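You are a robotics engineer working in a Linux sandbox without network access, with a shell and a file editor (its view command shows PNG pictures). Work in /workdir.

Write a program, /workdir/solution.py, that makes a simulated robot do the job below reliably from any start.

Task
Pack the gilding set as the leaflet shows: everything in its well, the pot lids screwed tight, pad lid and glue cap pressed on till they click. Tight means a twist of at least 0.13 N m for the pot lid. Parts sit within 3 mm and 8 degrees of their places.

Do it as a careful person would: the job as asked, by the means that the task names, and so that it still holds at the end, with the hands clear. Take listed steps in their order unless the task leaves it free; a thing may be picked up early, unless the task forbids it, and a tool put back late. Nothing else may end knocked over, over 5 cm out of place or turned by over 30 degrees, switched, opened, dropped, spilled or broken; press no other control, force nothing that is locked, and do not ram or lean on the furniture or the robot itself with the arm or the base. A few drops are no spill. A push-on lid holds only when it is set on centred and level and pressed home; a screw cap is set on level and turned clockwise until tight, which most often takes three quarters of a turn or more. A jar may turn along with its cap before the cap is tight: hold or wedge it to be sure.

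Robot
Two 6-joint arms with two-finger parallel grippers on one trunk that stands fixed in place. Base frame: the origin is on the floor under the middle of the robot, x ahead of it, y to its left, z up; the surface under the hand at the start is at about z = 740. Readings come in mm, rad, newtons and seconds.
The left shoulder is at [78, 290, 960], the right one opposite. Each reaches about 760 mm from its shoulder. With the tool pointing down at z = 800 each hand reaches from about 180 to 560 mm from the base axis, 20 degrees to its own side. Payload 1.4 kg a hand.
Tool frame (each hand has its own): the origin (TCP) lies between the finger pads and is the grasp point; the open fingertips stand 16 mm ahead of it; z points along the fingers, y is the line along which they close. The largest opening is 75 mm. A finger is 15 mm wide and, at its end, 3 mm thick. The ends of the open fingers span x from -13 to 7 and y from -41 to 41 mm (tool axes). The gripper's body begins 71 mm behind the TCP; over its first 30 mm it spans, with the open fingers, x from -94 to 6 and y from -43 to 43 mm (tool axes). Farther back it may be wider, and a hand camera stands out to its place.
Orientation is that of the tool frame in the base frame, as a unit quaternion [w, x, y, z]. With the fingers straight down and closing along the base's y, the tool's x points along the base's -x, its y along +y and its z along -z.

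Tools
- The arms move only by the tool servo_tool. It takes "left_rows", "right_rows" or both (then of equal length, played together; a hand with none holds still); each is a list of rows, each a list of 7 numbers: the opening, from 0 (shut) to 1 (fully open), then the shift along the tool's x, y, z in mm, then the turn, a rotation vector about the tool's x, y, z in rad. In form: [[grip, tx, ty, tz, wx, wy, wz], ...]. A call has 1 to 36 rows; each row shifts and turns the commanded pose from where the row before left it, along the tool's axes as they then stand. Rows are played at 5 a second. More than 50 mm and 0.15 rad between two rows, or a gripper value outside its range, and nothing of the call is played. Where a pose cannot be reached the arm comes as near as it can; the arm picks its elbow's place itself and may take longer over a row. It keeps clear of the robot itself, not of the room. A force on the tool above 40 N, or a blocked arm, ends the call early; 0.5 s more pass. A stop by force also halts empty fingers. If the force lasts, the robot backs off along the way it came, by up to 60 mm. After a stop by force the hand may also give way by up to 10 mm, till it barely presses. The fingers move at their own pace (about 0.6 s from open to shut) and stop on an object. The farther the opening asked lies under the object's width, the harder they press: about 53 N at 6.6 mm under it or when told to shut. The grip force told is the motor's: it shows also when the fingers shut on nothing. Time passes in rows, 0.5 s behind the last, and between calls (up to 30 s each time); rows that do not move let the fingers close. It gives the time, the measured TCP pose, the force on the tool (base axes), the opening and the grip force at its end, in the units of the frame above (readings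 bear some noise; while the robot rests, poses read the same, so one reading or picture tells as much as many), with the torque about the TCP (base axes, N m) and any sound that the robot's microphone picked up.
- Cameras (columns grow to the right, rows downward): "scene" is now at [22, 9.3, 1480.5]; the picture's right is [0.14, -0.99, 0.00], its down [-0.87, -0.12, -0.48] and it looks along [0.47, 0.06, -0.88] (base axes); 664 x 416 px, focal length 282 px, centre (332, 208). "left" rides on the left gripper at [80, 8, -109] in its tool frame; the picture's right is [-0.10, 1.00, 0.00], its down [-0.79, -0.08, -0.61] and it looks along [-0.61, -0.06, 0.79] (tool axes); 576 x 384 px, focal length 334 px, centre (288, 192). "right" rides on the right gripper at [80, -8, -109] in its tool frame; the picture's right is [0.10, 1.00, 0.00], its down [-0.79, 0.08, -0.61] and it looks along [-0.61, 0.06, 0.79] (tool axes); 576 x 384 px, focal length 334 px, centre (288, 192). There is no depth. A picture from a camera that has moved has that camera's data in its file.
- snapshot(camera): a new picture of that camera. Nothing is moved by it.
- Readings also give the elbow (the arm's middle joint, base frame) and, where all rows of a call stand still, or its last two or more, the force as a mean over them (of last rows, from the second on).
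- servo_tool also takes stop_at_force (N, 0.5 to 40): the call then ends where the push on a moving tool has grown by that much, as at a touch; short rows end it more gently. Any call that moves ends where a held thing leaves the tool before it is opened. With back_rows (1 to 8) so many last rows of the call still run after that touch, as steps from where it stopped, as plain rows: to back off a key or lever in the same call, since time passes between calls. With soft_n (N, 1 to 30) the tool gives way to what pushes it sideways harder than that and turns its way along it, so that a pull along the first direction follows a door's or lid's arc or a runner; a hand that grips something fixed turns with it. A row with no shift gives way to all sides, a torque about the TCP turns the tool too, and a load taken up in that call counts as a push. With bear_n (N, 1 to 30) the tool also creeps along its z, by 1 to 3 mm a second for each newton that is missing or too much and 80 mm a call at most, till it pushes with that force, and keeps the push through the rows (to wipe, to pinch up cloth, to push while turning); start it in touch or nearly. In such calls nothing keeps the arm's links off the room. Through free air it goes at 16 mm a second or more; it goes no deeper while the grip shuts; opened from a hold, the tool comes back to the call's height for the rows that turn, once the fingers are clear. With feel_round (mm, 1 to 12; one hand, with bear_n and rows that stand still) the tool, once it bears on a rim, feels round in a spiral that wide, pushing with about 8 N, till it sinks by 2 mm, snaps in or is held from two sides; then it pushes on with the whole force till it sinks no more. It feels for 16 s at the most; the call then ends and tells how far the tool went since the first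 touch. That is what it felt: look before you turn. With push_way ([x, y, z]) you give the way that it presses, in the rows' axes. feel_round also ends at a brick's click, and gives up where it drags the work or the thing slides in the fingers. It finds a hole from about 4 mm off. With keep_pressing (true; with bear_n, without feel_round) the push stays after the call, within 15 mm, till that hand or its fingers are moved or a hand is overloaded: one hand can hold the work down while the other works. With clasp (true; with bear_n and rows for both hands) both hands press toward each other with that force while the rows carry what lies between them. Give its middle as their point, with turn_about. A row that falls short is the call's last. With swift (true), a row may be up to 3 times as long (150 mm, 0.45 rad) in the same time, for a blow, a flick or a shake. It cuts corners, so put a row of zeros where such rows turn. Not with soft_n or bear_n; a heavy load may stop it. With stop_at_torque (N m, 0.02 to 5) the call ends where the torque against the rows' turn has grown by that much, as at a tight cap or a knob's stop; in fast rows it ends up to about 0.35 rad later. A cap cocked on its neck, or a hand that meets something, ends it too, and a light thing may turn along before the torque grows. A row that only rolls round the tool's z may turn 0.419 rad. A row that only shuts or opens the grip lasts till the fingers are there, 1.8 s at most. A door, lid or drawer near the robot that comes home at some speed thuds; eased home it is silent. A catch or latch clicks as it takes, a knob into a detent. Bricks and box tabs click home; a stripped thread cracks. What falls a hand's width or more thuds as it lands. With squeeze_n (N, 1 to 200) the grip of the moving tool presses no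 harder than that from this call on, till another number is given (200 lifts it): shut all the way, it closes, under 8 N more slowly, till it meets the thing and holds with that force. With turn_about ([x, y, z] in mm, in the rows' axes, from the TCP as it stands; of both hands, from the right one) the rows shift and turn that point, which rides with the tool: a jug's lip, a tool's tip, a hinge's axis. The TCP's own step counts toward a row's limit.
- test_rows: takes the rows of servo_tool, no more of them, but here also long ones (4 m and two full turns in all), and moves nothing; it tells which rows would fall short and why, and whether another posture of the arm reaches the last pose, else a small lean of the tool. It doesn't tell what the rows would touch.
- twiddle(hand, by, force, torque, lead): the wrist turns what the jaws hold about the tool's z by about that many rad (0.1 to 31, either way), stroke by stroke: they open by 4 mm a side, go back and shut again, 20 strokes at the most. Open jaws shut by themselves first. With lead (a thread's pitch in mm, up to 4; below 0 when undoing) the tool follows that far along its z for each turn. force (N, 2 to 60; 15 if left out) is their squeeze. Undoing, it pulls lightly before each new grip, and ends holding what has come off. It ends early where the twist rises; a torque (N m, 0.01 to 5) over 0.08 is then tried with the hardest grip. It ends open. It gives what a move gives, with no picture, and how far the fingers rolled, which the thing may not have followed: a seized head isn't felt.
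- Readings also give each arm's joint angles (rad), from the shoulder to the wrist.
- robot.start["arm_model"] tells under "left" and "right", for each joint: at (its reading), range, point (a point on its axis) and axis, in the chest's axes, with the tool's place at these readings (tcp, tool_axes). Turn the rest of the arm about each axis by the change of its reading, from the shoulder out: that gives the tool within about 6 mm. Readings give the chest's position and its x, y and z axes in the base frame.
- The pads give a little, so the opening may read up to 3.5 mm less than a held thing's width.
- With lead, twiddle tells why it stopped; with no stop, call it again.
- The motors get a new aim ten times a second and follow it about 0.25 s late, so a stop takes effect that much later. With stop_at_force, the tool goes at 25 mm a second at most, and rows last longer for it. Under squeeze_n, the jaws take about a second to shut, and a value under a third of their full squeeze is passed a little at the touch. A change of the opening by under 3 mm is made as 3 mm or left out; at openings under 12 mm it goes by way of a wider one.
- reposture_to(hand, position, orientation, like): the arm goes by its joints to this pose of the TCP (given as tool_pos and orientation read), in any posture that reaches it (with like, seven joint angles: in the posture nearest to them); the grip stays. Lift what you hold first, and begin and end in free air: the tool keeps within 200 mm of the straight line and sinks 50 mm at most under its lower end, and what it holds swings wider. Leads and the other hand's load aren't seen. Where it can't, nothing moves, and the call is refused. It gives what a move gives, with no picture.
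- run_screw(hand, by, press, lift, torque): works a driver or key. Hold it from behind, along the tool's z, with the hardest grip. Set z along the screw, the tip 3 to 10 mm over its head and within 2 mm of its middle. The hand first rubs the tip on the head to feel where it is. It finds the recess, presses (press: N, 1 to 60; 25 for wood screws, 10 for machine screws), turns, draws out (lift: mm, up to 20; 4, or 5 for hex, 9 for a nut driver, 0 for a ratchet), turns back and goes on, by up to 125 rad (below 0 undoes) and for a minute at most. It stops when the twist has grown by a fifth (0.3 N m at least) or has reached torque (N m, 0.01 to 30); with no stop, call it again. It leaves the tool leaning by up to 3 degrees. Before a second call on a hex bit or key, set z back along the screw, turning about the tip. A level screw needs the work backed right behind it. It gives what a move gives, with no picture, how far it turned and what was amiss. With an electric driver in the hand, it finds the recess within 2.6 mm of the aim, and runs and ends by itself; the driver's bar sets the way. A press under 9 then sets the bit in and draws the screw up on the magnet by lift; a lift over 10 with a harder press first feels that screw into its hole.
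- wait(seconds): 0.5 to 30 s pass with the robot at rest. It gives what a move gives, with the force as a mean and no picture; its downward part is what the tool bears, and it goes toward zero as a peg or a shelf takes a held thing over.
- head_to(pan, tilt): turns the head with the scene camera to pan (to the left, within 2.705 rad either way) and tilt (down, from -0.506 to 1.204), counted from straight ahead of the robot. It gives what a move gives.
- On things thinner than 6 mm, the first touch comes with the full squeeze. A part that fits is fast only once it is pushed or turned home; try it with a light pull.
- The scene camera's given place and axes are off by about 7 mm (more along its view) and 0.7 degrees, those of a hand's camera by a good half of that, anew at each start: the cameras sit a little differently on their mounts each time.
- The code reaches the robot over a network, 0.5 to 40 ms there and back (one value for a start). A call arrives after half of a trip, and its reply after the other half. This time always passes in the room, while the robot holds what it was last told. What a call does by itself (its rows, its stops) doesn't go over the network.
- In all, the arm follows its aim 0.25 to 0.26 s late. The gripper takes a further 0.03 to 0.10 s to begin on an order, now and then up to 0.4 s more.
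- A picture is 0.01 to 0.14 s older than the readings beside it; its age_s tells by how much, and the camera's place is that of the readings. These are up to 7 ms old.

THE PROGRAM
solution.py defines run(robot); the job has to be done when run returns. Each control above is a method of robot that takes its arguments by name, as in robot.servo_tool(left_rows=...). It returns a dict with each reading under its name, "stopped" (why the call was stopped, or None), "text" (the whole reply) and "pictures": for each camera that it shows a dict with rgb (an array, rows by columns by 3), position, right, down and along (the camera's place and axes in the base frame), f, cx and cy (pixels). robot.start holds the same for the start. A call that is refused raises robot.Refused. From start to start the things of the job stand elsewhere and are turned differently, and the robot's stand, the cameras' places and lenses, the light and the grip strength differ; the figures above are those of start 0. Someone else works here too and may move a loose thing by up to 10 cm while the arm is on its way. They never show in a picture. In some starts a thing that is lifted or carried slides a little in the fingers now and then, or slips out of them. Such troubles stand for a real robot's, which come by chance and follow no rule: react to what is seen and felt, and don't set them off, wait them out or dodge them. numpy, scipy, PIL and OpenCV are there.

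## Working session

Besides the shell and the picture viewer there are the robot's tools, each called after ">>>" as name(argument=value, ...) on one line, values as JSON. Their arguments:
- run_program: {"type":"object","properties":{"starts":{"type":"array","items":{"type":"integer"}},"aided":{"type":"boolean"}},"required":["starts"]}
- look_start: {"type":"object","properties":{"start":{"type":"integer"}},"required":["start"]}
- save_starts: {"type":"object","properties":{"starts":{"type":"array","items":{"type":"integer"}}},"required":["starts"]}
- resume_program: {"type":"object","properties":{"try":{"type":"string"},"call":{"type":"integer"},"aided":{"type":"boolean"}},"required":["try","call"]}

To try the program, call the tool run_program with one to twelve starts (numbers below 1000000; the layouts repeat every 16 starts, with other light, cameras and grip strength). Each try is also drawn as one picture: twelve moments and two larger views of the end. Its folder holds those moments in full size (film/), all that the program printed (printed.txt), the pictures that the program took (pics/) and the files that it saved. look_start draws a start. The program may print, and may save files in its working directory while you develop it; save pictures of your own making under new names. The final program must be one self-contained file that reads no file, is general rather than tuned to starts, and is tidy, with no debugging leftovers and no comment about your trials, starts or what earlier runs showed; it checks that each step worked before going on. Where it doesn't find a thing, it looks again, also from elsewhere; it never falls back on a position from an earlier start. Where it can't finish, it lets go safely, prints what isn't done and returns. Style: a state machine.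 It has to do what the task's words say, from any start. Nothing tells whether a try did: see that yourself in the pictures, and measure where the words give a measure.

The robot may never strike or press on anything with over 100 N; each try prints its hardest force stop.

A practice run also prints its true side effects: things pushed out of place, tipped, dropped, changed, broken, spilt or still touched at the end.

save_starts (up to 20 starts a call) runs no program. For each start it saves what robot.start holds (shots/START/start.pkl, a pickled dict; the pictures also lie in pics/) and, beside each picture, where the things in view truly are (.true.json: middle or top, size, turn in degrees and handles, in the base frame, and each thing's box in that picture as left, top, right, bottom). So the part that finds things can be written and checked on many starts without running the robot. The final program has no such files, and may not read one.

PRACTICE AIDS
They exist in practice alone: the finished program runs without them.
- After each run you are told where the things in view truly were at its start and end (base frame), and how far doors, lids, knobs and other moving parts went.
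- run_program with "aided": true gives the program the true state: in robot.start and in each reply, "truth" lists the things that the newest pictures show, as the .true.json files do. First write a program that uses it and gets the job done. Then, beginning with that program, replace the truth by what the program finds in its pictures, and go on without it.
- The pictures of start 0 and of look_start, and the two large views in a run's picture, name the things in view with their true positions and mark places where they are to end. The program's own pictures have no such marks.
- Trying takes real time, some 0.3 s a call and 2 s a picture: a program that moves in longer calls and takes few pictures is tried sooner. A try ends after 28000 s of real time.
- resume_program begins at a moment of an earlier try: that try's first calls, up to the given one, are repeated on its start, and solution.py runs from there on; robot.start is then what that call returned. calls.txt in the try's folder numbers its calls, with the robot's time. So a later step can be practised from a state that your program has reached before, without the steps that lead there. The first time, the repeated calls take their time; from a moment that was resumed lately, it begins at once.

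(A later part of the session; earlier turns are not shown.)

```bash
cd /workdir; cat src/p1_geometry.py src/p3_parts.py
```

```text
"""Packs the gilding set as its leaflet shows.

Lengths are in mm, angles in rad.  Poses are 4x4 matrices in a world frame that is tied to the tray and lies
close to the robot's base frame.  A part's own frame has its origin in the middle of its underside, z up.
"""
import enum
import functools
import itertools
from dataclasses import dataclass

import cv2
import numpy as np
from numpy.linalg import inv, norm
from scipy.ndimage import gaussian_filter1d, maximum_filter1d
from scipy.optimize import least_squares
from scipy.spatial import ConvexHull
from scipy.spatial.transform import Rotation

# ---------------------------------------------------------------------------------------------- geometry

UP = np.array([0.0, 0.0, 1.0])
FINGERS_DOWN = np.diag([-1.0, 1.0, -1.0, 1.0])


def frame(rotation=np.eye(3), origin=(0, 0, 0)):
    pose = np.eye(4)
    pose[:3, :3] = rotation
    pose[:3, 3] = origin
    return pose


def shift(x=0.0, y=0.0, z=0.0):
    return frame(origin=(x, y, z))


def spin(axis, angle):
    """Turn about x, y or z (axis 0, 1, 2); an array of angles gives a stack of poses."""
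    angle = np.asarray(angle, float)
    pose = np.zeros(angle.shape + (4, 4))
    i, j = (axis + 1) % 3, (axis + 2) % 3
    pose[..., axis, axis] = pose[..., 3, 3] = 1
    pose[..., i, i] = pose[..., j, j] = np.cos(angle)
    pose[..., j, i] = np.sin(angle)
    pose[..., i, j] = -np.sin(angle)
    return pose


def from_vector(vector):
    """Pose from a shift (first three numbers) and a rotation vector (last three)."""
    return frame(cv2.Rodrigues(np.array(vector[3:], float))[0], vector[:3])


def rotation_vector(pose):
    return Rotation.from_matrix(pose[..., :3, :3]).as_rotvec()


def gap(a, b):
    """Shift and turn, in world axes, that take pose a to pose b."""
    turn = rotation_vector(b[..., :3, :3] @ np.swapaxes(a[..., :3, :3], -1, -2))
    return np.concatenate([b[..., :3, 3] - a[..., :3, 3], turn], -1)


def nudged(pose, vector):
    """The pose shifted, and turned about its own origin, in world axes."""
    moved = np.array(pose)
    moved[..., :3, :3] = from_vector(vector)[:3, :3] @ pose[..., :3, :3]
    moved[..., :3, 3] += vector[:3]
    return moved


def between(start, end, stride, turn):
    """Poses from one to another, the last included, in steps no longer than a stride and a turn."""
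    way = gap(start, end)
    count = int(max(norm(way[:3]) / stride, norm(way[3:]) / turn)) + 1
    return [nudged(start, way * (i + 1) / count) for i in range(count)]


def raised(pose, height):
    return shift(z=height) @ pose


def apply(pose, points):
    return np.asarray(points, float) @ np.swapaxes(pose[..., :3, :3], -1, -2) + pose[..., None, :3, 3]


def place_of(pose, point):
    return pose[..., :3, :3] @ np.asarray(point, float) + pose[..., :3, 3]


def unit(vectors):
    return vectors / (norm(vectors, axis=-1, keepdims=True) + 1e-12)


def wrap(angle, period=2 * np.pi):
    return (angle + period / 2) % period - period / 2


def heading(pose):
    return np.arctan2(pose[1, 0], pose[0, 0])


def lean(pose):
    return np.arccos(np.clip(pose[2, 2], -1, 1))


def upright(x, y, z, yaw=0.0):
    return shift(x, y, z) @ spin(2, yaw)


# -------------------------------------------------------------------------------------------- kinematics

SIDES = {"left": 1, "right": -1}
SHOULDER = np.array([60.0, 300.0, 960.0])
SHOULDER_OUT, UPPER_ARM, FOREARM, WRIST, ELBOW_BEND = 20.0, 264.0, 252.2, 73.9, 0.2402
TOOL_OFFSET = np.array([44.0, 0.0, 166.4])
JOINT_STIFFNESS = np.array([80.0, 80.0, 80.0, 10.0, 10.0, 10.0])
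JOINT_RANGE = np.array([[-2.58, 3.01], [-1.53, 2.05], [0.04, 3.05], [-1.535, 1.535], [0.04, 3.10], [-2.059, 2.059]])


def link_frames(side, joints):
    """Frames of the six links and of the tool."""
    q = np.moveaxis(np.asarray(joints), -1, 0)
    steps = (shift(*SHOULDER * [1, side, 1]) @ spin(2, -side * q[0]),
             shift(x=SHOULDER_OUT) @ spin(1, q[1]),
             shift(z=UPPER_ARM) @ spin(1, q[2] - ELBOW_BEND),
             shift(z=FOREARM) @ spin(1, q[3] + ELBOW_BEND),
             shift(z=WRIST) @ spin(0, -side * (q[4] - np.pi / 2)),
             spin(2, -side * q[5]),
             shift(*TOOL_OFFSET))
    return list(itertools.accumulate(steps, np.matmul))


def solve_joints(side, tool):
    """Joint angles for tool poses, and the reach that is left over."""
    wrist = place_of(tool, -TOOL_OFFSET) - SHOULDER * [1, side, 1]
    azimuth = np.arctan2(wrist[..., 1], wrist[..., 0])
    local = spin(2, -azimuth) @ tool
    yaw = np.arcsin(np.clip(local[..., 1, 2], -1, 1))
    pitch = np.arctan2(local[..., 0, 2], local[..., 2, 2]) % (2 * np.pi)
    out = np.hypot(wrist[..., 0], wrist[..., 1]) - SHOULDER_OUT - WRIST * np.sin(pitch)
    rise = wrist[..., 2] - WRIST * np.cos(pitch)
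    span = np.hypot(out, rise)
    elbow = np.arccos(np.clip((span ** 2 - UPPER_ARM ** 2 - FOREARM ** 2) / (2 * UPPER_ARM * FOREARM), -1, 1))
    shoulder = np.arctan2(out, rise) - np.arctan2(FOREARM * np.sin(elbow), UPPER_ARM + FOREARM * np.cos(elbow))
    rest = spin(0, yaw) @ spin(1, -pitch) @ local
    roll = np.arctan2(rest[..., 1, 0], rest[..., 0, 0])
    joints = np.stack([-side * azimuth, shoulder, elbow + ELBOW_BEND, pitch - shoulder - elbow - ELBOW_BEND,
                       np.pi / 2 + side * yaw, -side * roll], -1)
    return joints, UPPER_ARM + FOREARM - span


def joint_torques(side, joints, point, wrench):
    """What the joints must give (N m) for a force (N) and a torque (N m) at a point of the tool."""
    poses = link_frames(side, joints + 1e-4 * np.eye(7, 6))[-1] @ shift(*point)
    return gap(poses[6], poses[:6]) * [10, 10, 10, 1e4, 1e4, 1e4] @ wrench


def gravity_torques(side, joints):
    """Rough weight on the shoulder, the elbow and the two wrist joints (N m)."""
    links = link_frames(side, joints)
    loads = [(mass, place_of(link, centre)) for link, mass, centre in
             zip(links[1:6], (1.4, 1.0, 0.45, 0.4, 0.75), ((0, 0, 130), (0, 0, 125), (0, 0, 55), (0, 0, 10), (5, 0, 75)))]
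    axes = (links[1][..., :3, 1], links[2][..., :3, 1], links[3][..., :3, 1], -side * links[4][..., :3, 0])
    return np.stack([sum((np.cross(centre - links[i + 1][..., :3, 3], -UP) * axis).sum(-1) * mass * 9.81e-3
                         for mass, centre in loads[i:]) for i, axis in enumerate(axes)], -1)


class ArmErrors:
    """Learns how the true tool pose differs from the one that the motors report."""

    SPREAD = np.concatenate([np.radians([2.0, 1.0, 1.5, 2.5, 2.5, 2.5]),  # joint offsets
                             np.radians([0.08, 0.15, 0.5, 0.5]),           # sag under weight
                             np.radians([0.2, 0.2]),                       # play taken up by weight
                             np.radians([0.12, 0.08, 0.08, 0.12]),         # play taken up by motion
                             [12, 12, 6], np.radians([0.4, 0.6, 0.5]),     # the arm's foot
                             [0.8, 0.8, 0.8], np.radians([0.15, 0.15, 0.15])])  # the tool
    SCATTER = np.array([0.6, 0.6, 0.4, 0.002, 0.002, 0.002])

    def __init__(self, side):
        self.side = side
        self.weights = np.zeros(len(self.SPREAD))
        self.samples = []

    def _model(self, weights, joints, torques, play):
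        p = weights * self.SPREAD
        q = joints + p[:6]
        q[..., 1:5] += p[6:10] * (torques - [10, 5.3, 0, 0])
        q[..., 3:5] += p[10:12] * np.tanh(torques[..., 2:] / 0.06)
        q[..., [0, 3, 4, 5]] += p[12:16] * play[..., [0, 3, 4, 5]]
        foot = shift(*SHOULDER * [1, self.side, 1])
        return foot @ from_vector(p[16:22]) @ inv(foot) @ link_frames(self.side, q)[-1] @ from_vector(p[22:28])

    def true_pose(self, reported, play=np.zeros(6)):
        joints = solve_joints(self.side, reported)[0]
        nominal = link_frames(self.side, joints)[-1]
        return self._model(self.weights, joints, gravity_torques(self.side, joints), play) @ inv(nominal) @ reported

    def reported_pose(self, true, play=np.zeros(6)):
        reported = true
        for _ in range(4):
            reported = reported @ inv(self.true_pose(reported, play)) @ true
        return reported

    def learn(self, reported, play, true):
        joints = solve_joints(self.side, reported)[0]
        self.samples.append((joints, gravity_torques(self.side, joints), play.copy(), true))
        joints, torques, plays, poses = (np.array(column) for column in zip(*self.samples))

        def misfit(weights):
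            return np.append(gap(self._model(weights, joints, torques, plays), poses) / self.SCATTER, weights)

        self.weights = least_squares(misfit, self.weights, loss="soft_l1", f_scale=3, max_nfev=6).x


# ----------------------------------------------------------------------------------------------- the parts

class Solid:
    """A convex piece of a part.  Its colour names the rule by which its silhouette is looked for."""

    def __init__(self, corners, colour=None, clear=False):
        self.corners, self.colour, self.clear = corners, colour, clear
        self.planes = np.unique(ConvexHull(corners).equations.round(4), axis=0)

    def silhouette(self, eye, spacing):
        middle = self.corners.mean(0)
        along = unit(middle - eye)
        across = unit(np.cross(along, [0.6, 0.8, 0.01]))
        rays = self.corners - eye
        flat = rays @ np.array([across, np.cross(along, across)]).T / (rays @ along)[:, None]
        rim = self.corners[cv2.convexHull((1000 * flat).astype(np.float32), returnPoints=False)[:, 0]]
        return trace(rim, self.colour, spacing, lambda points, tangents: unit(np.cross(tangents, points - eye)))

    def hides(self, points, eye, behind=False):
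        """Whether the solid lies before the points as seen from the eye, or also behind them."""
        height = points @ self.planes[:, :3].T + self.planes[:, 3] + 0.25
        climb = (eye - points) @ self.planes[:, :3].T
        crossing = -height / np.where(abs(climb) < 1e-9, 1e-9, climb)
        enter = np.where(climb < 0, crossing, -np.inf).max(1)
        return np.where(climb >= 0, crossing, np.inf).min(1) > (enter if behind else np.maximum(enter, 0))


def block(width, depth, bottom, top, rounding=0.0, bevel=0.0):
    levels = [(bottom, bevel), (bottom + bevel, 0), (top - bevel, 0), (top, bevel)] if bevel else [(bottom, 0), (top, 0)]
    return np.vstack([rectangle(width - 2 * cut, depth - 2 * cut, z, max(rounding - cut, 0)) for z, cut in levels])


def turned(*profile):
    return np.vstack([circle(radius, z, 28) for radius, z in profile])


def ring(radius, z, colour, upward):
    """The edge of a band round a turned part; `upward` is 1 if the colour lies below it, -1 if above."""
    return trace(circle(radius, z), colour, 1.5, lambda points, _: np.tile(upward * UP, (len(points), 1)))


def star_shape(radius, z):
    angles = np.pi / 2 + np.arange(10) * np.pi / 5
    return np.column_stack([np.cos(angles), np.sin(angles), np.zeros(10)]) * np.tile([radius, 0.42 * radius], 5)[:, None] + [0, 0, z]


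def heart_shape(scale, offset, z):
    t = -np.linspace(0, 2 * np.pi, 48, endpoint=False)
    y = 13 * np.cos(t) - 5 * np.cos(2 * t) - 2 * np.cos(3 * t) - np.cos(4 * t)
    return np.column_stack([16 * np.sin(t) ** 3 * scale, y * scale + offset, np.full(len(t), z)])


ROUND = 24


@dataclass(eq=False)
class Kind:
    """A sort of part: its shape, its looks and where it may be gripped."""
    name: str
    symmetry: int          # how often it repeats in a turn
    body: Solid            # the room that it takes
    solids: list           # pieces whose silhouettes show
    marks: list            # further edges that show
    colour: str            # the colour by which it is spotted ...
    patch: np.ndarray      # ... and the corners of the piece that has it
    width: float           # between the fingers
    grip_heights: tuple    # of the fingertips over its underside

    def __post_init__(self):
        self.size = np.ptp(self.body.corners, axis=0)
        self.middle = np.array([0, 0, self.size[2] / 2])

    def outline(self, view, pose):
        """The edges that a camera can see of the part."""
        eye = place_of(inv(pose), view.pose[:3, 3])
        spacing = max(1.5, 2.5 * norm(eye) / view.focal)
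        outlines = []
        for solid in self.solids:
            outline = solid.silhouette(eye, spacing)
            for other in self.solids:
                if other is not solid and other.clear == solid.clear:
                    outline = outline.where(~other.hides(outline.points, eye, other.colour == solid.colour))
            outlines.append(outline)
        for mark in self.marks:
            seen = np.arange(len(mark.points)) % round(spacing / 1.5) == 0
            for solid in self.solids:
                seen &= solid.clear | ~solid.hides(mark.points, eye)
            outlines.append(mark.where(seen))
        return Outline.join(outlines)

    def patch_in(self, view, pose):
        """The convex outline of the coloured piece in a picture; a single point if it is hidden."""
        points = self.patch
        if self.colour in ("red", "sky") and len(self.solids) > 1:
            eye = place_of(inv(pose), view.pose[:3, 3])
            seen = ~np.any([solid.hides(points, eye) for solid in self.solids], axis=0)
            points = points[seen] if seen.any() else points[:1]
        return cv2.convexHull(view.project(apply(pose, points)).astype(np.float32))


def pot_kind(colour):
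    flakes = [block(31, 31, 3, 18.4, 1.2, 1.2), turned((14.2, 15), (14.2, 25.2))]
    glass = [block(35.8, 35.8, 0, 21, 2.2, 1.5), turned((15.3, 15), (15.3, 30))]
    return Kind(f"{colour} pot", 4, Solid(np.vstack([block(36, 36, 0, 21, 2), circle(15.5, 30, 12)])),
                [Solid(piece, colour) for piece in flakes] + [Solid(piece, "any", True) for piece in glass],
                [flat_trace(circle(16.1, 25), "neck", 1.5)], colour, np.vstack(flakes), 36, (15, 7))


def sponge_kind(width):
    foam = block(51, width - 0.25, 0, 24.25, 1.5, 1)
    return Kind("sponge", 2, Solid(block(51, width, 0, 25)), [Solid(foam, "black")], [], "black", foam, width, (15,))


POT_COLOURS = ("magenta", "gold", "blue", "green")
LID_SHAPE = turned((18.45, 0), (18.45, 10.45), (17.65, 11.25))
PAD_SHAPES = [block(34.5, 34.5, 0, 9.6, 1.5, 1), block(31.75, 31.75, 5, 14, 2)]
STAMP_SHAPE = block(23.6, 23.6, 0, 41.6, 1.5, 1)
HANDLE_SHAPE = turned((11.8, 0), (12.8, 1), (12.8, 15), (12.8, 28.7))
CAP_SHAPE = turned((7.75, 0), (7.75, 20.9), (6.75, 21.9))
KINDS = {kind.name: kind for kind in [
    *map(pot_kind, POT_COLOURS),
    sponge_kind(17),
    Kind("lid", ROUND, Solid(turned((19, 0), (19, 11))), [Solid(LID_SHAPE, "black")],
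         [flat_trace(circle(18.8, 9.75), "brim", 1.5)], "black", LID_SHAPE, 38, (3,)),
    Kind("pad", 4, Solid(np.vstack([block(35, 35, 0, 10), rectangle(27, 27, 19)])),
         [Solid(piece, "black") for piece in PAD_SHAPES] + [Solid(block(26, 26, 14, 18, 1), "any")],
         [], "black", np.vstack(PAD_SHAPES), 35, (5.5, 3)),
    Kind("pad lid", 4, Solid(block(35, 35, 0, 12)), [],
         [flat_trace(rectangle(34.25, 34.25, 1, 3), "rim", 1.5), flat_trace(rectangle(34, 34, 11.5, 3), "rim", 1.5)],
         "clear", rectangle(34, 34, 11.5), 35, (3,)),
    Kind("star", 1, Solid(block(24, 24, 0, 42)), [Solid(STAMP_SHAPE, "any")],
         [flat_trace(star_shape(10.4, 41.6), "black", 1.5)], "black", star_shape(8.5, 41.6), 24, (25, 16)),
    Kind("heart", 1, Solid(block(24, 24, 0, 42)), [Solid(STAMP_SHAPE, "any")],
         [flat_trace(heart_shape(0.59, 1, 41.6), "light", 1.5)], "brown", STAMP_SHAPE, 24, (25, 16)),
    Kind("brush", ROUND, Solid(turned((13, 0), (15, 55), (12, 63))),
         [Solid(HANDLE_SHAPE, "red"), Solid(turned((12.8, 29), (12.8, 42.25)), "any"),
          Solid(turned((14, 42.25), (15.25, 55.1), (14.5, 58), (12.5, 61), (3, 63)), "any")],
         [ring(12.8, 29, "red", 1)], "red", HANDLE_SHAPE, 27, (24,)),
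    Kind("dropper", ROUND, Solid(turned((12, 0), (12, 38), (2, 60))),
         [Solid(turned((11.1, 0), (12.1, 1), (12.1, 38), (7.25, 43)), "any"), Solid(turned((6, 43), (6, 47), (1.5, 59.6)), "any")],
         [ring(12.1, 31.1, "sky", -1), ring(12.1, 36.4, "sky", 1)], "sky", turned((12.1, 31.1), (12.1, 36.4)), 24, (22,)),
    Kind("cap", ROUND, Solid(turned((8, 0), (8, 22))), [Solid(CAP_SHAPE, "sky")], [], "sky", CAP_SHAPE, 16, (5,))]}
COUNTS = {name: {"lid": 4, "sponge": 2}.get(name, 1) for name in KINDS}


@dataclass(eq=False)
class Part:
    kind: Kind
    pose: np.ndarray

    @property
    def middle(self):
        return place_of(self.pose, self.kind.middle)

    @property
    def corners(self):
        return apply(self.pose, self.kind.body.corners)

    def covers(self, eye, ray):
        """Whether a ray meets the part."""
        far, eye = apply(inv(self.pose), [eye + 2000 * ray, eye])
        return self.kind.body.hides(far[None], eye)[0]


def in_sight(outline, pose, view, parts):
    """The piece of an outline that none of the parts hides."""
    for part in parts:
        local = inv(part.pose)
        grown = apply(local @ pose, outline.points) - part.kind.middle
        eye = place_of(local, view.pose[:3, 3]) - part.kind.middle
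        outline = outline.where(~part.kind.body.hides(0.93 * grown + part.kind.middle, 0.93 * eye + part.kind.middle))
    return outline
```

```bash
cd /workdir; cat src/p2_vision.py
```

```text
# ------------------------------------------------------------------------------------------------ pictures

def ramp(value, low, high):
    return np.clip((value - low) / (high - low), 0, 1)


def colour_maps(rgb, level):
    """For each colour of the set, how well each pixel of a white-balanced picture matches it (0 to 1)."""
    smooth = cv2.GaussianBlur(rgb, (0, 0), 0.7) + 6
    red, green, blue = np.log(smooth).transpose(2, 0, 1)
    red, blue = red - green, blue - green
    light = smooth.mean(2) / level
    return {
        "purple": ramp(blue, 0.25, 0.4) * ramp(red, 0.1, 0.2) * ramp(blue - red, -0.05, 0.05),
        "magenta": ramp(red, 0.42, 0.6) * ramp(blue, 0.15, 0.3) * ramp(red - blue, -0.1, 0.02),
        "gold": ramp(blue, -0.41, -0.5) * ramp(blue + 1.5 * red, 0.02, -0.06) * ramp(red, 0.08, 0.15),
        "blue": ramp(blue, 0.2, 0.4) * ramp(red, 0.26, 0.19) * ramp(red, -0.27, -0.18),
        "green": ramp(red, -0.06, -0.2) * ramp(blue, 0, -0.12),
        "sky": ramp(red, -0.06, -0.18) * ramp(blue + 0.3 * red, -0.12, -0.02),
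        "red": ramp(red, 0.2, 0.4) * ramp(blue, 0.15, 0.05) * ramp(red + 1.2 * blue, 0.08, 0.26),
        "brown": ramp(red, 0.24, 0.3) * ramp(blue, -0.18, -0.26) * ramp(blue + 1.5 * red, -0.03, 0.04) * ramp(light, 0.8, 0.65),
        "black": ramp(light, 0.62, 0.25) * ramp(abs(red), 0.36, 0.26),
        "wood": ramp(blue - red, -0.22, -0.4),
    }


class View:
    """A picture with its camera's pose; `covered` marks the pixels that the gripper hides."""

    def __init__(self, picture, pose, balance=np.ones(3), covered=None):
        self.rgb = picture["rgb"].astype(np.float32) * balance.astype(np.float32)
        self.pose = pose
        self.focal = picture["f"]
        self.centre = np.array([picture["cx"], picture["cy"]]) - 0.5
        self.maps = colour_maps(self.rgb, np.percentile(self.rgb[::4, ::4].mean(2), 75) + 6)
        self.open = np.ones(self.rgb.shape[:2], np.float32) if covered is None else (~covered).astype(np.float32)

    def edge_maps(self):
        """For eight directions of an edge's normal, how much such an edge shows at or near each pixel (0 to 1)."""
        smooth = cv2.GaussianBlur(self.rgb, (0, 0), 0.8)
        across, down = (cv2.Sobel(smooth, -1, *order, scale=0.125) for order in ((1, 0), (0, 1)))
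        whole = (across ** 2 + down ** 2).mean(2) + 1e-3
        maps = []
        for angle in np.arange(8) * np.pi / 8:
            share = (cv2.addWeighted(across, np.cos(angle), down, np.sin(angle), 0) ** 2).mean(2) / whole
            edges = ramp(whole ** 0.5, 1.5, 6) * ramp(share, 0.7, 0.92) * self.open
            maps.append(cv2.GaussianBlur(edges.astype(np.float32), (0, 0), 1.2))
        return np.array(maps)

    def project(self, points):
        local = (points - self.pose[:3, 3]) @ self.pose[:3, :3]
        return local[..., :2] / np.maximum(local[..., 2:], 5) * self.focal + self.centre

    def shows(self, point, within):
        """Whether a point is well inside the picture, not behind the gripper, and near enough."""
        pixel = self.project(point)
        return (norm(point - self.pose[:3, 3]) < within and (abs(pixel - self.centre) < self.centre - 45).all()
                and sample(self.open, pixel + circle(30, corners=8)[:, :2]).min() > 0.5)

    def rays(self, pixels):
        flat = (np.asarray(pixels, float) - self.centre) / self.focal
        return np.concatenate([flat, np.ones_like(flat[..., :1])], -1) @ self.pose[:3, :3].T

    def on_level(self, pixels, height):
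        """Where the pixels' rays meet a level plane."""
        rays = self.rays(pixels)
        return self.pose[:3, 3] + rays * (height - self.pose[2, 3]) / np.minimum(rays[..., 2:], -0.02)


def camera_pose(picture):
    axes = np.array([picture["right"], picture["down"], picture["along"]]).T
    return frame(Rotation.from_matrix(axes).as_matrix(), picture["position"])


def sample(image, pixels):
    """Image values at pixels (any array shape ending in 2); zero outside."""
    flat = np.asarray(pixels, np.float32).reshape(-1, 2)
    padded = np.pad(flat, ((0, -len(flat) % 256 + 256), (0, 0))).reshape(-1, 256, 2)
    values = cv2.remap(image, padded, None, cv2.INTER_LINEAR).reshape((-1,) + image.shape[2:])
    return values[:len(flat)].reshape(np.shape(pixels)[:-1] + image.shape[2:])


@dataclass
class Outline:
    """Points on a model's edges, their directions, their outer sides, and the rule by which each is looked for."""
    points: np.ndarray
    tangents: np.ndarray
    outward: np.ndarray
    rules: np.ndarray

    @staticmethod
    def join(outlines):
        return Outline(*(np.concatenate([getattr(o, name) for o in outlines])
                         for name in ("points", "tangents", "outward", "rules")))

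    def where(self, keep):
        return Outline(self.points[keep], self.tangents[keep], self.outward[keep], self.rules[keep])


def trace(corners, rule, spacing, outward, closed=True):
    """Outline along a polyline; `outward` gives the outer side for points and tangents."""
    corners = np.asarray(corners, float)
    if closed:
        corners = np.vstack([corners, corners[:1]])
    steps = np.diff(corners, axis=0)
    run = np.append(0, np.cumsum(norm(steps, axis=1)))
    count = max(int(run[-1] / spacing), 3)
    at = (np.arange(count) + 0.5) * run[-1] / count
    leg = np.searchsorted(run, at) - 1
    tangents = unit(steps[leg])
    points = corners[leg] + tangents * (at - run[leg])[:, None]
    return Outline(points, tangents, outward(points, tangents), np.full(count, rule, dtype="U12"))


def flat_trace(corners, rule, spacing, sign=1):
    """Outline round a level, counter-clockwise polygon; the colour lies inside, or outside for sign -1."""
    return trace(corners, rule, spacing, lambda points, tangents: sign * np.cross(tangents, UP))


STEP = 0.5
SIDE_STEPS = 4
EDGE_FLOOR = 2.5
TINTS = {"magenta": (0.8, -0.8, 0), "gold": (0.4, 1.0, -1.4), "blue": (-0.6, 0, 0.6), "green": (-1, 1, 0)}


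def sides_of(values):
    """Values a little inside and a little outside of each place on the search lines."""
    return values[:, :-2 * SIDE_STEPS], values[:, 2 * SIDE_STEPS:]


def change(values, width=0.75, order=1):
    """Slope (or bend) per pixel along the search lines, from inside to outside."""
    return gaussian_filter1d(values, width / STEP, axis=1, order=order)[:, SIDE_STEPS:-SIDE_STEPS] / STEP ** order


def edge_strength(view, rule, lines, pixels_per_mm):
    """How much each place on the search lines looks like the sort of edge that the rule names."""
    colour = sample(view.rgb, lines)
    light = colour.mean(2)
    if rule in ("rim", "neck"):
        width = 1.2 if rule == "rim" else max(1.1, 0.9 * pixels_per_mm)
        return 1.1 * width ** 2 * np.maximum(-change(colour.min(2), width, 2), 0)
    if rule == "finger":
        return np.maximum(change(light), 0) * (sides_of(light)[0] < 95)
    if rule == "light":
        inside, outside = sides_of(light + 6)
        return np.maximum(-change(light), 0) * ramp(inside / outside, 1.15, 1.5)
    contrast = np.sqrt((change(colour) ** 2).mean(2))
    if rule == "any":
        return contrast
    inside, outside = sides_of(sample(view.maps[{"tray": "purple", "brim": "black"}.get(rule, rule)], lines))
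    if rule == "tray":
        return np.maximum(-change(light), 0) * (inside > 0.5)
    if rule == "black":
        return np.maximum(change(light), 0) * np.minimum(2 * inside, 1)
    if rule == "brim":
        return contrast * np.minimum(2 * inside, 1)
    if rule == "wood":
        return 120 * np.maximum(change(np.log(colour + 6) @ np.float32([-1, 0, 1])), 0) * inside * (1 - outside)
    if rule in TINTS:
        return 120 * np.maximum(-change(np.log(colour + 6) @ np.float32(TINTS[rule])), 0) * np.minimum(3 * inside, 1)
    return contrast * np.clip(3 * (inside - outside) + (0.45 if rule == "sky" else 0), 0, 1)


def edge_profiles(view, pose, outline, reach):
    """Edge strength across each outline point, `reach` pixels to both sides."""
    points = apply(pose, outline.points)
    pixels = view.project(points)
    along = unit(view.project(points + 0.2 * outline.tangents @ pose[:3, :3].T) - pixels)
    normals = along[:, ::-1] * [1, -1]
    outward = view.project(points + 0.2 * outline.outward @ pose[:3, :3].T) - pixels
    normals *= np.where((outward * normals).sum(1) < 0, -1, 1)[:, None]
    count = int(reach / STEP) + 1
    offsets = np.arange(-count - SIDE_STEPS, count + SIDE_STEPS + 1) * STEP
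    lines = pixels[:, None] + normals[:, None] * offsets[:, None]
    strength = np.zeros((len(points), 2 * count + 1))
    for rule in set(outline.rules):
        rows = outline.rules == rule
        strength[rows] = edge_strength(view, rule, lines[rows], view.focal / norm(pose[:3, 3] - view.pose[:3, 3]))
    seen = np.logical_and(*sides_of(sample(view.open, lines) > 0.99))
    return pixels, normals, offsets[SIDE_STEPS:-SIDE_STEPS], strength * seen, seen[:, count]


def match_edges(view, pose, outline, reach):
    """The image edge that belongs to each outline point: pixels, normals, weights, and which points are in sight."""
    pixels, normals, offsets, strength, seen = edge_profiles(view, pose, outline, reach)
    peaks = (strength[:, 1:-1] >= strength[:, :-2]) & (strength[:, 1:-1] > strength[:, 2:])
    rating = np.sqrt(strength[:, 1:-1]) * peaks * np.exp(-0.5 * (offsets[1:-1] / reach) ** 2)
    best = rating.argmax(1) + 1
    rows = np.arange(len(best))
    before, peak, after = (strength[rows, best + k] for k in (-1, 0, 1))
    fine = np.clip(0.5 * (before - after) / np.minimum(before - 2 * peak + after, -1e-6), -0.5, 0.5)
    weights = np.clip(peak / EDGE_FLOOR - 1, 0, 1) * (rating.max(1) > 0)
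    return pixels + normals * (offsets[best] + fine * STEP)[:, None], normals, weights, seen


@dataclass
class Fit:
    pose: np.ndarray
    share: float
    count: float
    spread: np.ndarray


def fit_pose(views, pose, outline_in, reaches, spread, prior=None, pivot=(0, 0, 0)):
    """Moves a model till its outline lies on the pictures' edges.

    `spread` is how far the pose may stray from `prior`, as a shift of the pivot and a turn about it in world axes.
    The result tells which share of the outline in sight found an edge, and how well the pose is pinned down.
    """
    to_pivot = shift(*pivot)
    prior = (pose if prior is None else prior) @ to_pivot
    stiffness = np.diag(np.asarray(spread, float) ** -2) if np.ndim(spread) == 1 else inv(spread)
    for reach in reaches:
        found = []
        for view in views:
            outline = outline_in(view, pose)
            found.append((view, outline.points, *match_edges(view, pose, outline, reach)))
        for _ in range(3):
            centre = pose @ to_pivot
            normal, pull = stiffness.copy(), stiffness @ gap(centre, prior)
            agreeing = in_sight = 0
            for view, points, targets, normals, weights, seen in found:
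                world = apply(pose, points)
                local = (world - view.pose[:3, 3]) @ view.pose[:3, :3]
                depth = np.maximum(local[:, 2:], 5)
                misfit = ((targets - view.project(world)) * normals).sum(1)
                slope = np.hstack([normals, -(normals * local[:, :2]).sum(1, keepdims=True) / depth]) * view.focal / depth
                slope = slope @ view.pose[:3, :3].T
                jacobian = np.hstack([slope, np.cross(world - centre[:3, 3], slope)])
                scale = max(0.45, reach / 4)
                trust = weights / (1 + (misfit / scale) ** 2) / (1.6 * scale) ** 2
                normal += jacobian.T @ (jacobian * trust[:, None])
                pull += jacobian.T @ (misfit * trust)
                agreeing += (weights * (abs(misfit) < 1.0)).sum()
                in_sight += seen.sum()
            pose = nudged(centre, np.linalg.solve(normal, pull)) @ inv(to_pivot)
    return Fit(pose, agreeing / max(in_sight, 1), agreeing, np.sqrt(np.diag(inv(normal))))


# ----------------------------------------------------------------------------------- the gripper in its picture

CAMERA_AXIS = np.array([-0.6093, -0.0598, 0.7907])
CAMERA_RIGHT = np.array([-0.0976, 0.9952, 0.0])
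CAMERA_PLACE = np.array([80.0, 8.0, -109.5])
FINGER_EDGES = (  # of the left gripper when shut: which finger, which way its outer side faces along y, corners
    (1, 1, [(3.3, 24.96, -68.8), (4.25, 24.35, -52.4), (5.7, 22.37, -48.2), (5.5, 7.5, -12.4), (5.4, 2.68, 15.0)]),
    (1, -1, [(-46.9, 1.94, -31.3), (-34.7, 1.11, -18.0), (-18.1, 0.0, 0.6), (-5.4, 0.0, 14.8), (4.7, 0.09, 15.1)]),
    (-1, -1, [(5.75, -24.97, -61.9), (5.8, -24.9, -54.4), (5.8, -7.29, -12.5), (5.6, -2.64, 14.7)]),
    (-1, 1, [(-56.1, -2.65, -41.3), (-37.5, -1.34, -20.9), (-17.9, -0.05, 1.0), (-5.4, 0.0, 14.8), (4.8, -0.11, 15.0)]))


def nominal_mount(side):
    """The hand camera's pose in the tool frame, as built."""
    along, right = unit(CAMERA_AXIS * [1, side, 1]), CAMERA_RIGHT * [side, 1, 1]
    right = unit(right - along * (right @ along))
    return frame(np.array([right, np.cross(along, right), along]).T, CAMERA_PLACE * [1, side, 1])


def finger_corners(side, opening):
    return [(finger * side, facing * side, (np.array(corners) + [0, finger * opening / 2, 0]) * [1, side, 1])
            for finger, facing, corners in FINGER_EDGES]


def finger_outline(side, opening):
    return Outline.join([trace(corners, "finger", 1.5, lambda points, _: np.tile([0.0, facing, 0.0], (len(points), 1)), False)
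                         for _, facing, corners in finger_corners(side, opening)])


def measure_mount(side, shots):
    """Where the camera really sits, from the fingers' outline in (picture, opening) pairs."""
    mount = nominal_mount(side)
    views = {View(picture, mount): finger_outline(side, opening) for picture, opening in shots}
    fits = [fit_pose(views, shift(x, 0, z), lambda view, _: views[view], (24, 14, 8, 4, 2, 2), [4, 4, 4, 0.004, 0.004, 0.004],
                     np.eye(4), CAMERA_PLACE * [1, side, 1]) for x, z in ((0, 0), (4, -3), (-4, 3), (3, 4), (-3, -4))]
    best = max(fits, key=lambda fit: fit.count)
    return inv(best.pose) @ mount, best.share


def gripper_cover(picture, side, mount, opening):
    """The pixels that the gripper hides."""
    covered = np.zeros(picture["rgb"].shape[:2], np.uint8)

    def fill(points):
        local = apply(inv(mount), points)
        pixels = local[:, :2] / np.maximum(local[:, 2:], 5) * picture["f"] + [picture["cx"] - 0.5, picture["cy"] - 0.5]
        cv2.fillPoly(covered, [np.round(pixels).astype(np.int32)], 1)

    edges = finger_corners(side, opening)
    for (finger, _, outer), (_, _, inner) in (edges[:2], edges[2:]):
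        root = finger * (opening / 2 + np.array([3.0, 25.0]))
        fill(np.vstack([outer, inner[::-1], [(-75, root[0], -70), (-60, root[1], -75)]]))
    fill([(6, y, z) for y, z in ((-66, -61), (66, -61), (66, -100), (-66, -100))])
    return cv2.dilate(covered, np.ones((3, 3), np.uint8)) > 0


# ------------------------------------------------------------------------------------------------ the tray

TABLE_TOP, BOARD_TOP, TRAY_TOP = 740.0, 751.0, 768.0
TRAY_SIZE = (290.0, 150.0)
TRAY_FACE = (285.64, 144.93)
BOARD_SIZE, BOARD_CENTRE = (740.0, 310.0), (0.0, -35.0)
POT_WELLS = (-102.5, -34.17, 34.17, 102.5)
LABEL_ROW, LABEL_SIZE = 14.3, (24.0, 7.0)
WELLS = {  # middle (to the right, to the back) and size; one number is a diameter
    **{f"pot {i}": ((u, 40.15), (37.4, 37.4)) for i, u in enumerate(POT_WELLS)},
    "sponge 0": ((-122.57, -35.23), (18.3, 52.5)), "sponge 1": ((-88.41, -35.23), (18.3, 52.5)),
    "pad": ((-44.19, -35.23), (36.5, 36.5)), "star": ((2.01, -35.23), (25.33, 25.33)),
    "heart": ((42.19, -35.23), (25.33, 25.33)), "dropper": ((82.39, -35.23), (25.23,)), "brush": ((122.58, -35.23), (27.23,))}


def rectangle(width, depth, z=0.0, rounding=0.0):
    corners = [(sx * (width / 2 - rounding) + rounding * np.cos(a), sy * (depth / 2 - rounding) + rounding * np.sin(a), z)
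               for k, (sx, sy) in enumerate(((1, 1), (-1, 1), (-1, -1), (1, -1)))
               for a in (k + np.linspace(0, 1, 4 if rounding else 1)) * np.pi / 2]
    return np.array(corners)


def circle(radius, z=0.0, corners=40):
    angles = np.linspace(0, 2 * np.pi, corners, endpoint=False)
    return np.column_stack([radius * np.cos(angles), radius * np.sin(angles), np.full(corners, z)])


def well_rim(name):
    centre, size = WELLS[name]
    return (rectangle(*size) if len(size) == 2 else circle(size[0] / 2)) + [*centre, 0]


TRAY_OUTLINE = Outline.join([flat_trace(rectangle(*TRAY_FACE, z=-0.2), "tray", 4)]
                            + [flat_trace(well_rim(name), "tray", 2.5, -1) for name in WELLS])


def board_outline(eye):
    """The board's silhouette for an eye; both are given in the tray's frame."""
    corners = rectangle(*BOARD_SIZE) + [*BOARD_CENTRE, 0]
    sides = []
    for start, end in zip(corners, np.roll(corners, -1, 0)):
        outward = unit(np.cross(end - start, UP))
        level = (TABLE_TOP if (eye - start) @ outward > 0 else BOARD_TOP) - TRAY_TOP
        sides.append(trace([start + level * UP, end + level * UP], "wood", 5, lambda points, _: points * 0 + outward, False))
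    return Outline.join(sides)


def tray_plan():
    """The tray's top at one pixel per mm, with 200 mm of margin: 1 on bright purple, else -1."""
    plan = np.full((550, 690), -1, np.float32)
    for corners, value in [(rectangle(*TRAY_FACE), 1)] + [(well_rim(name), -1) for name in WELLS if name != "pad"]:
        cv2.fillPoly(plan, [np.round(corners[:, :2] + [345, 275]).astype(np.int32)], value)
    return cv2.GaussianBlur(plan, (0, 0), 2)


def bright_purple(view):
    vivid = (view.rgb[..., 2] - view.rgb[..., 1]) * (view.maps["purple"] > 0.5)
    return vivid > 0.6 * np.percentile(vivid[vivid > 0], 80) if (vivid > 0).sum() > 50 else np.zeros(vivid.shape, bool)


def aim_at_tray(view, tray):
    """The camera pose, turned by up to 9 degrees, under which the tray's plan best matches the picture."""
    rows, columns = np.mgrid[4:view.rgb.shape[0]:8, 4:view.rgb.shape[1]:8]
    votes = ((bright_purple(view) * 2.0 - 1) * view.open)[rows, columns].ravel()
    rays = view.rays(np.column_stack([columns.ravel(), rows.ravel()])) @ view.pose[:3, :3]
    plan = tray_plan()

    def rating(pose):
        local = inv(tray) @ pose
        directions = rays @ local[:3, :3].T
        hits = local[:2, 3] - directions[:, :2] * local[2, 3] / np.minimum(directions[:, 2:], -0.05)
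        return votes @ plan[np.clip(hits[:, 1] + 275, 0, 549).astype(int), np.clip(hits[:, 0] + 345, 0, 689).astype(int)]

    angles = np.radians(np.arange(-9, 9.1, 1.0))
    return max((view.pose @ from_vector([0, 0, 0, a, b, c]) for a in angles for b in angles for c in np.radians([-4, 0, 4])),
               key=rating)


def find_tray(view):
    """The tray's pose (x to the right, y to the back, origin on its top) from the scene camera, or None."""
    count, labels, stats, _ = cv2.connectedComponentsWithStats((view.maps["purple"] > 0.5).astype(np.uint8))
    for label in np.argsort(-stats[1:, cv2.CC_STAT_AREA])[:3] + 1:
        rows, columns = np.nonzero(labels == label)
        points = view.on_level(np.column_stack([columns, rows]), TRAY_TOP)[:, :2].astype(np.float32)
        centre, size, angle = cv2.minAreaRect(points)
        if abs(max(size) - TRAY_SIZE[0]) < 30 and abs(min(size) - TRAY_SIZE[1]) < 25:
            yaw = np.radians(angle) + (np.pi / 2 if size[0] < size[1] else 0)
            fits = [fit_pose([view], upright(*centre, TRAY_TOP, yaw + turn), lambda *_: TRAY_OUTLINE, (3, 2, 1.5, 1.5),
                             [10, 10, 10, 0.012, 0.012, 0.05]) for turn in (0, np.pi)]
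            best = max(fits, key=lambda fit: fit.share)
            if best.share > 0.5:
                return best.pose
    return None
```

```bash
cd /workdir; cat src/p4_room.py src/p4b_finding.py
```

```text
# ------------------------------------------------------------------------------------------------ obstacles

CELL, MAP_CORNER, MAP_SHAPE = 2.0, np.array([-100.0, -900.0]), (650, 900)
LEAFLET_WIDTH, LEAFLET_DEPTH, LEAFLET_HEIGHT = 430.0, 153.0, 266.0
LEAFLET_PICTURES = np.array([(102.0, 24, 42), (-107, 26, 46), (-155, 112, 194)])
TABLE_RIM = 75.0
STAND_FRONT, STAND_TOP = 160.0, 893.0


def cells(points):
    return np.clip(np.round((points[..., :2] - MAP_CORNER) / CELL).astype(int), 0, np.array(MAP_SHAPE) - 1)


def pile(heights, points, height, margin=0.0):
    """Raises a height map over the convex footprint of some points."""
    ring = circle(margin, corners=8)
    hull = cv2.convexHull(cells((points[:, None] + ring).reshape(-1, 3))[:, ::-1].astype(np.int32))
    x, y, width, depth = cv2.boundingRect(hull)
    patch = cv2.fillConvexPoly(np.zeros((depth, width), np.float32), hull - [x, y], float(height))
    np.maximum(heights[y:y + depth, x:x + width], patch, out=heights[y:y + depth, x:x + width])


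def widened(heights, margin):
    size = 2 * round(margin / CELL) + 1
    return cv2.dilate(heights, cv2.getStructuringElement(cv2.MORPH_ELLIPSE, (size, size)))


def clearance(heights, poses, points):
    """How high the lowest of some points, carried by each pose, stays over a height map."""
    world = apply(poses, points)
    index = cells(world)
    return (world[..., 2] - heights[index[..., 0], index[..., 1]]).min(-1)


def hand_points(opening):
    """Points on the fingers, the gripper's body, the camera and the wrist, in the tool frame."""
    profile = [(6, z) for z in (16, 8, 0, -12, -25, -38, -50, -62)] + [
        (0, 16), (-6, 16), (-13, 8), (-21, 0), (-31, -10), (-42, -21), (-52, -29), (-63, -36), (-80, -44), (-98, -51), (-98, -64)]
    fingers = [(x, sign * (opening / 2 + outer * np.interp(z, [-50, -12, 16], [24, 8, 3])), z)
               for x, z in profile for sign in (-1, 1) for outer in (0, 1)]
    body = itertools.product(np.linspace(-96, 8, 7), np.linspace(-46, 46, 7), [-64])
    back = itertools.product([-96, 8], np.linspace(-46, 46, 5), [-85, -108])
    camera = [(x, y, z) for x, z in ((28, -116), (48, -116), (66, -116), (85, -105), (104, -120), (88, -138)) for y in (-26, -9, 9, 26)]
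    wrist = [point + [-44, 0, z] for point in circle(42, corners=10) for z in (-130, -180)]
    return np.array([*fingers, *body, *back, *camera, *wrist], float)


def patches(view, colour):
    """Convex outlines of the patches of one colour, the largest first."""
    mask = ((view.maps[colour] > 0.6) * view.open).astype(np.uint8)
    mask = cv2.morphologyEx(mask, cv2.MORPH_CLOSE, np.ones((5, 5), np.uint8))
    hulls = [cv2.convexHull(contour).astype(np.float32)
             for contour in cv2.findContours(mask, cv2.RETR_EXTERNAL, cv2.CHAIN_APPROX_SIMPLE)[0]]
    return sorted((hull for hull in hulls if cv2.contourArea(hull) > 4), key=cv2.contourArea, reverse=True)


def centroid(hull):
    moments = cv2.moments(hull)
    return np.array([moments["m10"], moments["m01"]]) / moments["m00"] if moments["m00"] > 1 else hull[:, 0].mean(0)


def find_leaflet(view, tray):
    """The middle of the leaflet's foot (y to the back), from its three dark pictures, or None."""
    spots = np.array([centroid(hull) for hull in patches(view, "purple")[1:4]])
    if len(spots) < 3:
        return None
    fit = least_squares(lambda p: (view.project(apply(upright(*p[:2], TABLE_TOP, p[2]), LEAFLET_PICTURES)) - spots).ravel(),
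                        [*place_of(tray, (0, 200, 0))[:2], heading(tray)], x_scale=[200, 200, 1])
    return upright(*fit.x[:2], TABLE_TOP, fit.x[2]) if abs(fit.fun).max() < 5 else None


class Room:
    """The fixed things: table, board, tray, leaflet and the robot's own posts."""

    def __init__(self, tray, leaflet):
        self.tray = tray
        self.board = tray @ shift(*BOARD_CENTRE, BOARD_TOP - TRAY_TOP)
        self.leaflet = self.board @ shift(0, BOARD_SIZE[1] / 2 + 40, TABLE_TOP - BOARD_TOP) if leaflet is None else leaflet
        self.heights = np.zeros(MAP_SHAPE, np.float32)
        pile(self.heights, apply(self.board, rectangle(1700, 900) + [0, 450 - BOARD_SIZE[1] / 2 - TABLE_RIM, 0]), TABLE_TOP)
        pile(self.heights, apply(self.board, rectangle(*BOARD_SIZE)), BOARD_TOP)
        for corner in rectangle(TRAY_SIZE[0] - 16, TRAY_SIZE[1] - 16):
            pile(self.heights, apply(tray, rectangle(34, 34) + corner), BOARD_TOP + 7)
        pile(self.heights, apply(tray, rectangle(*TRAY_SIZE)), TRAY_TOP)
        for back in np.arange(0, LEAFLET_DEPTH, 4):
            strip = rectangle(LEAFLET_WIDTH, LEAFLET_DEPTH - back) + [0, (LEAFLET_DEPTH + back) / 2, 0]
            pile(self.heights, apply(self.leaflet, strip), TABLE_TOP + (back + 4) * LEAFLET_HEIGHT / LEAFLET_DEPTH, 8)
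        for post in (SHOULDER, SHOULDER * [1, -1, 1], np.zeros(3)):
            pile(self.heights, circle(70) + post, 1050)

    def ground(self, point):
        """Height of the table, the board or the tray under a point."""
        if (abs(place_of(inv(self.tray), point)[:2]) < np.array(TRAY_SIZE) / 2).all():
            return TRAY_TOP
        return BOARD_TOP if (abs(place_of(inv(self.board), point)[:2]) < np.array(BOARD_SIZE) / 2).all() else TABLE_TOP

    def supports(self, point):
        """Planes on which a part near a point may rest: the ground, and slopes down from the board's edge."""
        local = place_of(inv(self.board), point)
        planes = [shift(z=height) for height in {self.ground(point + corner) for corner in rectangle(16, 16)}]
        for quarter in range(4):
            edge = spin(2, quarter * np.pi / 2) @ shift(x=BOARD_SIZE[quarter % 2] / 2)
            beyond, along, _ = place_of(inv(edge), local)
            if -8 < beyond < 26 and abs(along) < BOARD_SIZE[1 - quarter % 2] / 2 + 15:
                planes += [self.board @ edge @ spin(1, slope) for slope in (0.3, 0.5)]
        return planes

    def bears(self, part):
        """Whether a part that stands level could do so here, given the board's edge."""
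        inside = (np.array(BOARD_SIZE) / 2 - abs(apply(inv(self.board), [part.middle, *part.corners])[:, :2])).min(1)
        return inside[0] > -3 if part.corners[:, 2].min() > (TABLE_TOP + BOARD_TOP) / 2 else inside.max() < 4

    def in_the_open(self, point, eye):
        """Whether a point lies over the table, within the arms' reach, and is not behind the leaflet."""
        ray = np.linspace(point + 25 * UP, eye, 40)[:20]
        return (self.heights[tuple(cells(point))] >= TABLE_TOP and point[0] > STAND_FRONT
                and np.hypot(point[0] - SHOULDER[0], abs(point[1]) - SHOULDER[1]) < 760
                and clearance(self.heights, np.eye(4), ray) > 0)


# ------------------------------------------------------------------------------------------- finding the parts

LEVEL, SLOPING, ANY_TILT = 0.012, 0.08, 0.25
PLAUSIBLE, CLEAR, CERTAIN = 0.55, 0.8, 0.92


@dataclass(eq=False)
class Sighting(Part):
    """A part as fitted to a picture.  A rating of 1 is as good as its kind usually gets; evidence counts edges."""
    rating: float = 0.0
    evidence: float = 0.0
    tilt: float = LEVEL


def tilt_of(part):
    return SLOPING if abs(wrap(lean(part.pose), np.pi / 2)) > 0.08 else LEVEL


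def resting(kind, poses):
    poses = np.array(poses).reshape(-1, 4, 4)
    poses[:, 2, 3] = -apply(poses, kind.body.corners)[..., 2].min(1)
    return poses


def postures(kind):
    """How a part can stand, and how it can lie, on a level plane, with every turn that looks different."""
    turns = spin(2, np.arange(24) * np.pi / 12)
    standing = turns[:24 // (4 if kind.symmetry == 1 else kind.symmetry)]
    lying = turns[:{"lid": 0, "pad": 0, "pad lid": 0, "sponge": 12, "cap": 12}.get(kind.name, 24)] @ spin(0, np.pi / 2)
    return resting(kind, standing), resting(kind, lying)


POSTURES = {name: postures(kind) for name, kind in KINDS.items()}
USUAL_SHARE = {"gold pot": 0.55, "magenta pot": 0.66, "blue pot": 0.66, "green pot": 0.66, "brush": 0.7, "dropper": 0.7, "star": 0.75}


def inner_pixels(hull):
    """Pixels spread over a convex outline."""
    corners = hull[np.linspace(0, len(hull) - 1, 10).astype(int), 0]
    middle = centroid(hull)
    return np.vstack([middle + (corners - middle) * share for share in (0.45, 0.8)])


def sight(view, kind, pose, tilt=LEVEL, reach=3.0, hidden_by=(), floor=0.0):
    """Fits a part to a picture, from a guess that may be off by `reach` mm.  Edges below `floor` do not show."""
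    def outline_in(view, pose):
        outline = in_sight(kind.outline(view, pose), pose, view, hidden_by)
        return outline.where(apply(pose, outline.points)[:, 2] > floor)

    pixels = np.clip(reach * view.focal / norm(pose[:3, 3] - view.pose[:3, 3]), 2.5, 16)
    fit = fit_pose([view], pose, outline_in, (pixels, max(pixels / 2, 2), 1.7, 1.5),
                   [reach, reach, 25 * tilt, tilt, tilt, 0.2], pivot=kind.middle)
    colour = 1.0
    if kind.colour != "clear":
        colour = 0.55 + 0.45 * min(sample(view.maps[kind.colour], inner_pixels(kind.patch_in(view, fit.pose))).mean() / 0.3, 1)
    rating = colour * fit.count / (fit.count / max(fit.share, 0.01) + 8) / USUAL_SHARE.get(kind.name, 0.85)
    return Sighting(kind, fit.pose, rating, rating * fit.count ** 0.5, tilt)


def slide_to(view, pose, plane, point, pixel):
    """The pose slid along a plane till a point of it shows at a pixel."""
    eye, ray, anchor = view.pose[:3, 3], view.rays(pixel), place_of(pose, point)
    return shift(*eye + ray * ((anchor - eye) @ plane[:3, 2]) / (ray @ plane[:3, 2]) - anchor) @ pose


def scan(view, kind, plane, posture, pixel):
    """The place on a plane, near a pixel, where a part in some posture best meets the edges and its colour."""
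    centre = kind.patch.mean(0)
    pose = slide_to(view, plane @ posture, plane, centre, pixel)
    outline = kind.outline(view, pose)
    points = apply(pose, outline.points)
    pixels = view.project(points)
    along = view.project(points + 0.2 * outline.tangents @ pose[:3, :3].T) - pixels
    directions = np.round(np.arctan2(along[:, 0], -along[:, 1]) * 8 / np.pi).astype(int) % 8
    span = 18 * view.focal / norm(pose[:3, 3] - view.pose[:3, 3])
    steps = np.round(np.linspace(-span, span, 25)).astype(int)

    def window(pixels):
        x, y = np.round(pixels).astype(int).T[..., None, None]
        return np.clip(y + steps[:, None], 0, view.rgb.shape[0] - 1), np.clip(x + steps, 0, view.rgb.shape[1] - 1)

    score = view.edge_maps[(directions[:, None, None], *window(pixels))].mean(0)
    if kind.colour != "clear":
        score *= 0.3 + view.maps[kind.colour][window(inner_pixels(kind.patch_in(view, pose)))].mean(0)
    row, column = np.unravel_index(score.argmax(), score.shape)
    return score.max(), slide_to(view, pose, plane, centre, pixel + steps[[column, row]])


def clear_lid_spots(room, view):
    """Pixels at which thin bright lines form a square of the pad lid's size."""
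    pale = cv2.GaussianBlur(view.rgb.min(2), (0, 0), 0.8)
    lines = np.clip(pale / (cv2.medianBlur(np.clip(pale, 0, 255).astype(np.uint8), 9) + 10.0) - 0.96, 0, 0.12)
    x, y = np.meshgrid(*[np.arange(-240, 240, 1.25)] * 2)
    points = np.stack([x, y, np.full(x.shape, 11.5)], -1) + view.on_level(view.centre * [1, 0.6], BOARD_TOP)
    plan = sample((lines * cv2.erode(view.open, np.ones((7, 7)))).astype(np.float32), view.project(points))
    best = np.zeros(plan.shape, np.float32)
    for turn in np.arange(12) * np.pi / 24:
        sides = []
        for quarter in range(4):
            side = apply(spin(2, turn + quarter * np.pi / 2), [(17, -14, 0), (17, 14, 0)])[:, :2] / 1.25 + 20
            stroke = cv2.line(np.zeros((41, 41), np.float32), *(side * 16).astype(int), 1.0, 2, cv2.LINE_8, 4)
            sides.append(cv2.filter2D(plan, -1, stroke / stroke.sum()))
        best = np.maximum(best, np.sort(sides, axis=0)[:2].mean(0))
    rows, columns = np.nonzero((best == cv2.dilate(best, np.ones((25, 25)))) & (best > 0.008))
    spots = [points[rows[i], columns[i]] for i in np.argsort(-best[rows, columns])]
    return [view.project(spot) for spot in spots if room.in_the_open(spot, view.pose[:3, 3])][:8]


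def weighed(room, sighting):
    """The sighting, rated down if it has the part rest in an unusual or impossible way."""
    weight = {LEVEL: 1.0, SLOPING: 0.97, ANY_TILT: 0.85}[sighting.tilt]
    weight *= 0.85 if lean(sighting.pose) > 1 and sighting.kind.name != "cap" else 1
    weight *= 0.8 if sighting.tilt == LEVEL and not room.bears(sighting) else 1
    return Sighting(sighting.kind, sighting.pose, weight * sighting.rating, weight * sighting.evidence, sighting.tilt)


def best_sighting(room, view, kind, pixel):
    """The best fit of one kind near a pixel."""
    standing, lying = POSTURES[kind.name]
    planes = room.supports(view.on_level(pixel, BOARD_TOP + kind.patch[:, 2].mean()))
    fits = []
    for postures in (standing, lying):
        if fits and kind.name != "cap" and max(fit.rating for fit in fits) > CERTAIN:
            break
        for plane in (plane for plane in planes if postures is standing or not lean(plane)):
            guesses = sorted((scan(view, kind, plane, posture, pixel) for posture in postures), key=lambda guess: -guess[0])
            for _, pose in guesses[:2]:
                fit = sight(view, kind, pose, SLOPING if lean(plane) else LEVEL)
                fits.append(weighed(room, fit))
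                if kind.symmetry == 1 and fit.rating > 0.3:
                    fits += [weighed(room, sight(view, kind, fit.pose @ spin(2, quarter * np.pi / 2), fit.tilt, 1.5))
                             for quarter in (1, 2, 3)]
    return max(fits, key=lambda fit: fit.evidence)


def spot_parts(room, view, kinds, known, wanted=lambda spot: True):
    """Sightings of some kinds at the wanted spots, leaving out what the known parts account for."""
    eye, sightings = view.pose[:3, 3], []
    for colour in sorted({kind.colour for kind in kinds}, key=lambda colour: (colour == "clear", colour)):
        if colour == "clear":
            seeds = [(pixel, None) for pixel in clear_lid_spots(room, view)]
        else:
            seeds = [(centroid(patch), patch) for patch in patches(view, colour)[:40]]
        for pixel, patch in seeds:
            spot = view.on_level(pixel, BOARD_TOP + 12)
            if not (wanted(spot) and room.in_the_open(spot, eye)):
                continue
            for kind in (kind for kind in kinds if kind.colour == colour):
                usual = cv2.contourArea(kind.patch_in(view, shift(*spot - 12 * UP))) + 20
                settled = known + [sighting for sighting in sightings if sighting.rating > CERTAIN]
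                if ((patch is None or 0.15 < cv2.contourArea(patch) / usual < 2.6)
                        and not any(part.covers(eye, view.rays(pixel)) for part in settled)):
                    sightings.append(best_sighting(room, view, kind, pixel))
    return sightings


def sort_out(sightings, known=()):
    """The best sightings that neither overlap nor make more parts of a kind than the set has."""
    parts = list(known)
    for sighting in sorted(sightings, key=lambda sighting: -sighting.rating):
        if (sighting.rating > PLAUSIBLE and all(norm(sighting.middle - part.middle) > 23 for part in parts)
                and sum(part.kind is sighting.kind for part in parts) < COUNTS[sighting.kind.name]):
            parts.append(sighting)
    return parts[len(known):]


def hollowness(view, cap):
    """Above zero if the cap's underside shows as a dark hole in a lighter ring, below zero if as an even disc."""
    hole, ring = (np.median(sample(view.rgb[..., 2], view.project(apply(cap, np.vstack([circle(radius) for radius in radii])))))
                  for radii in ((1.5, 3, 4.2), (6.9,)))
    return np.clip(0.82 - hole / (ring + 1), -0.2, 0.4)
```

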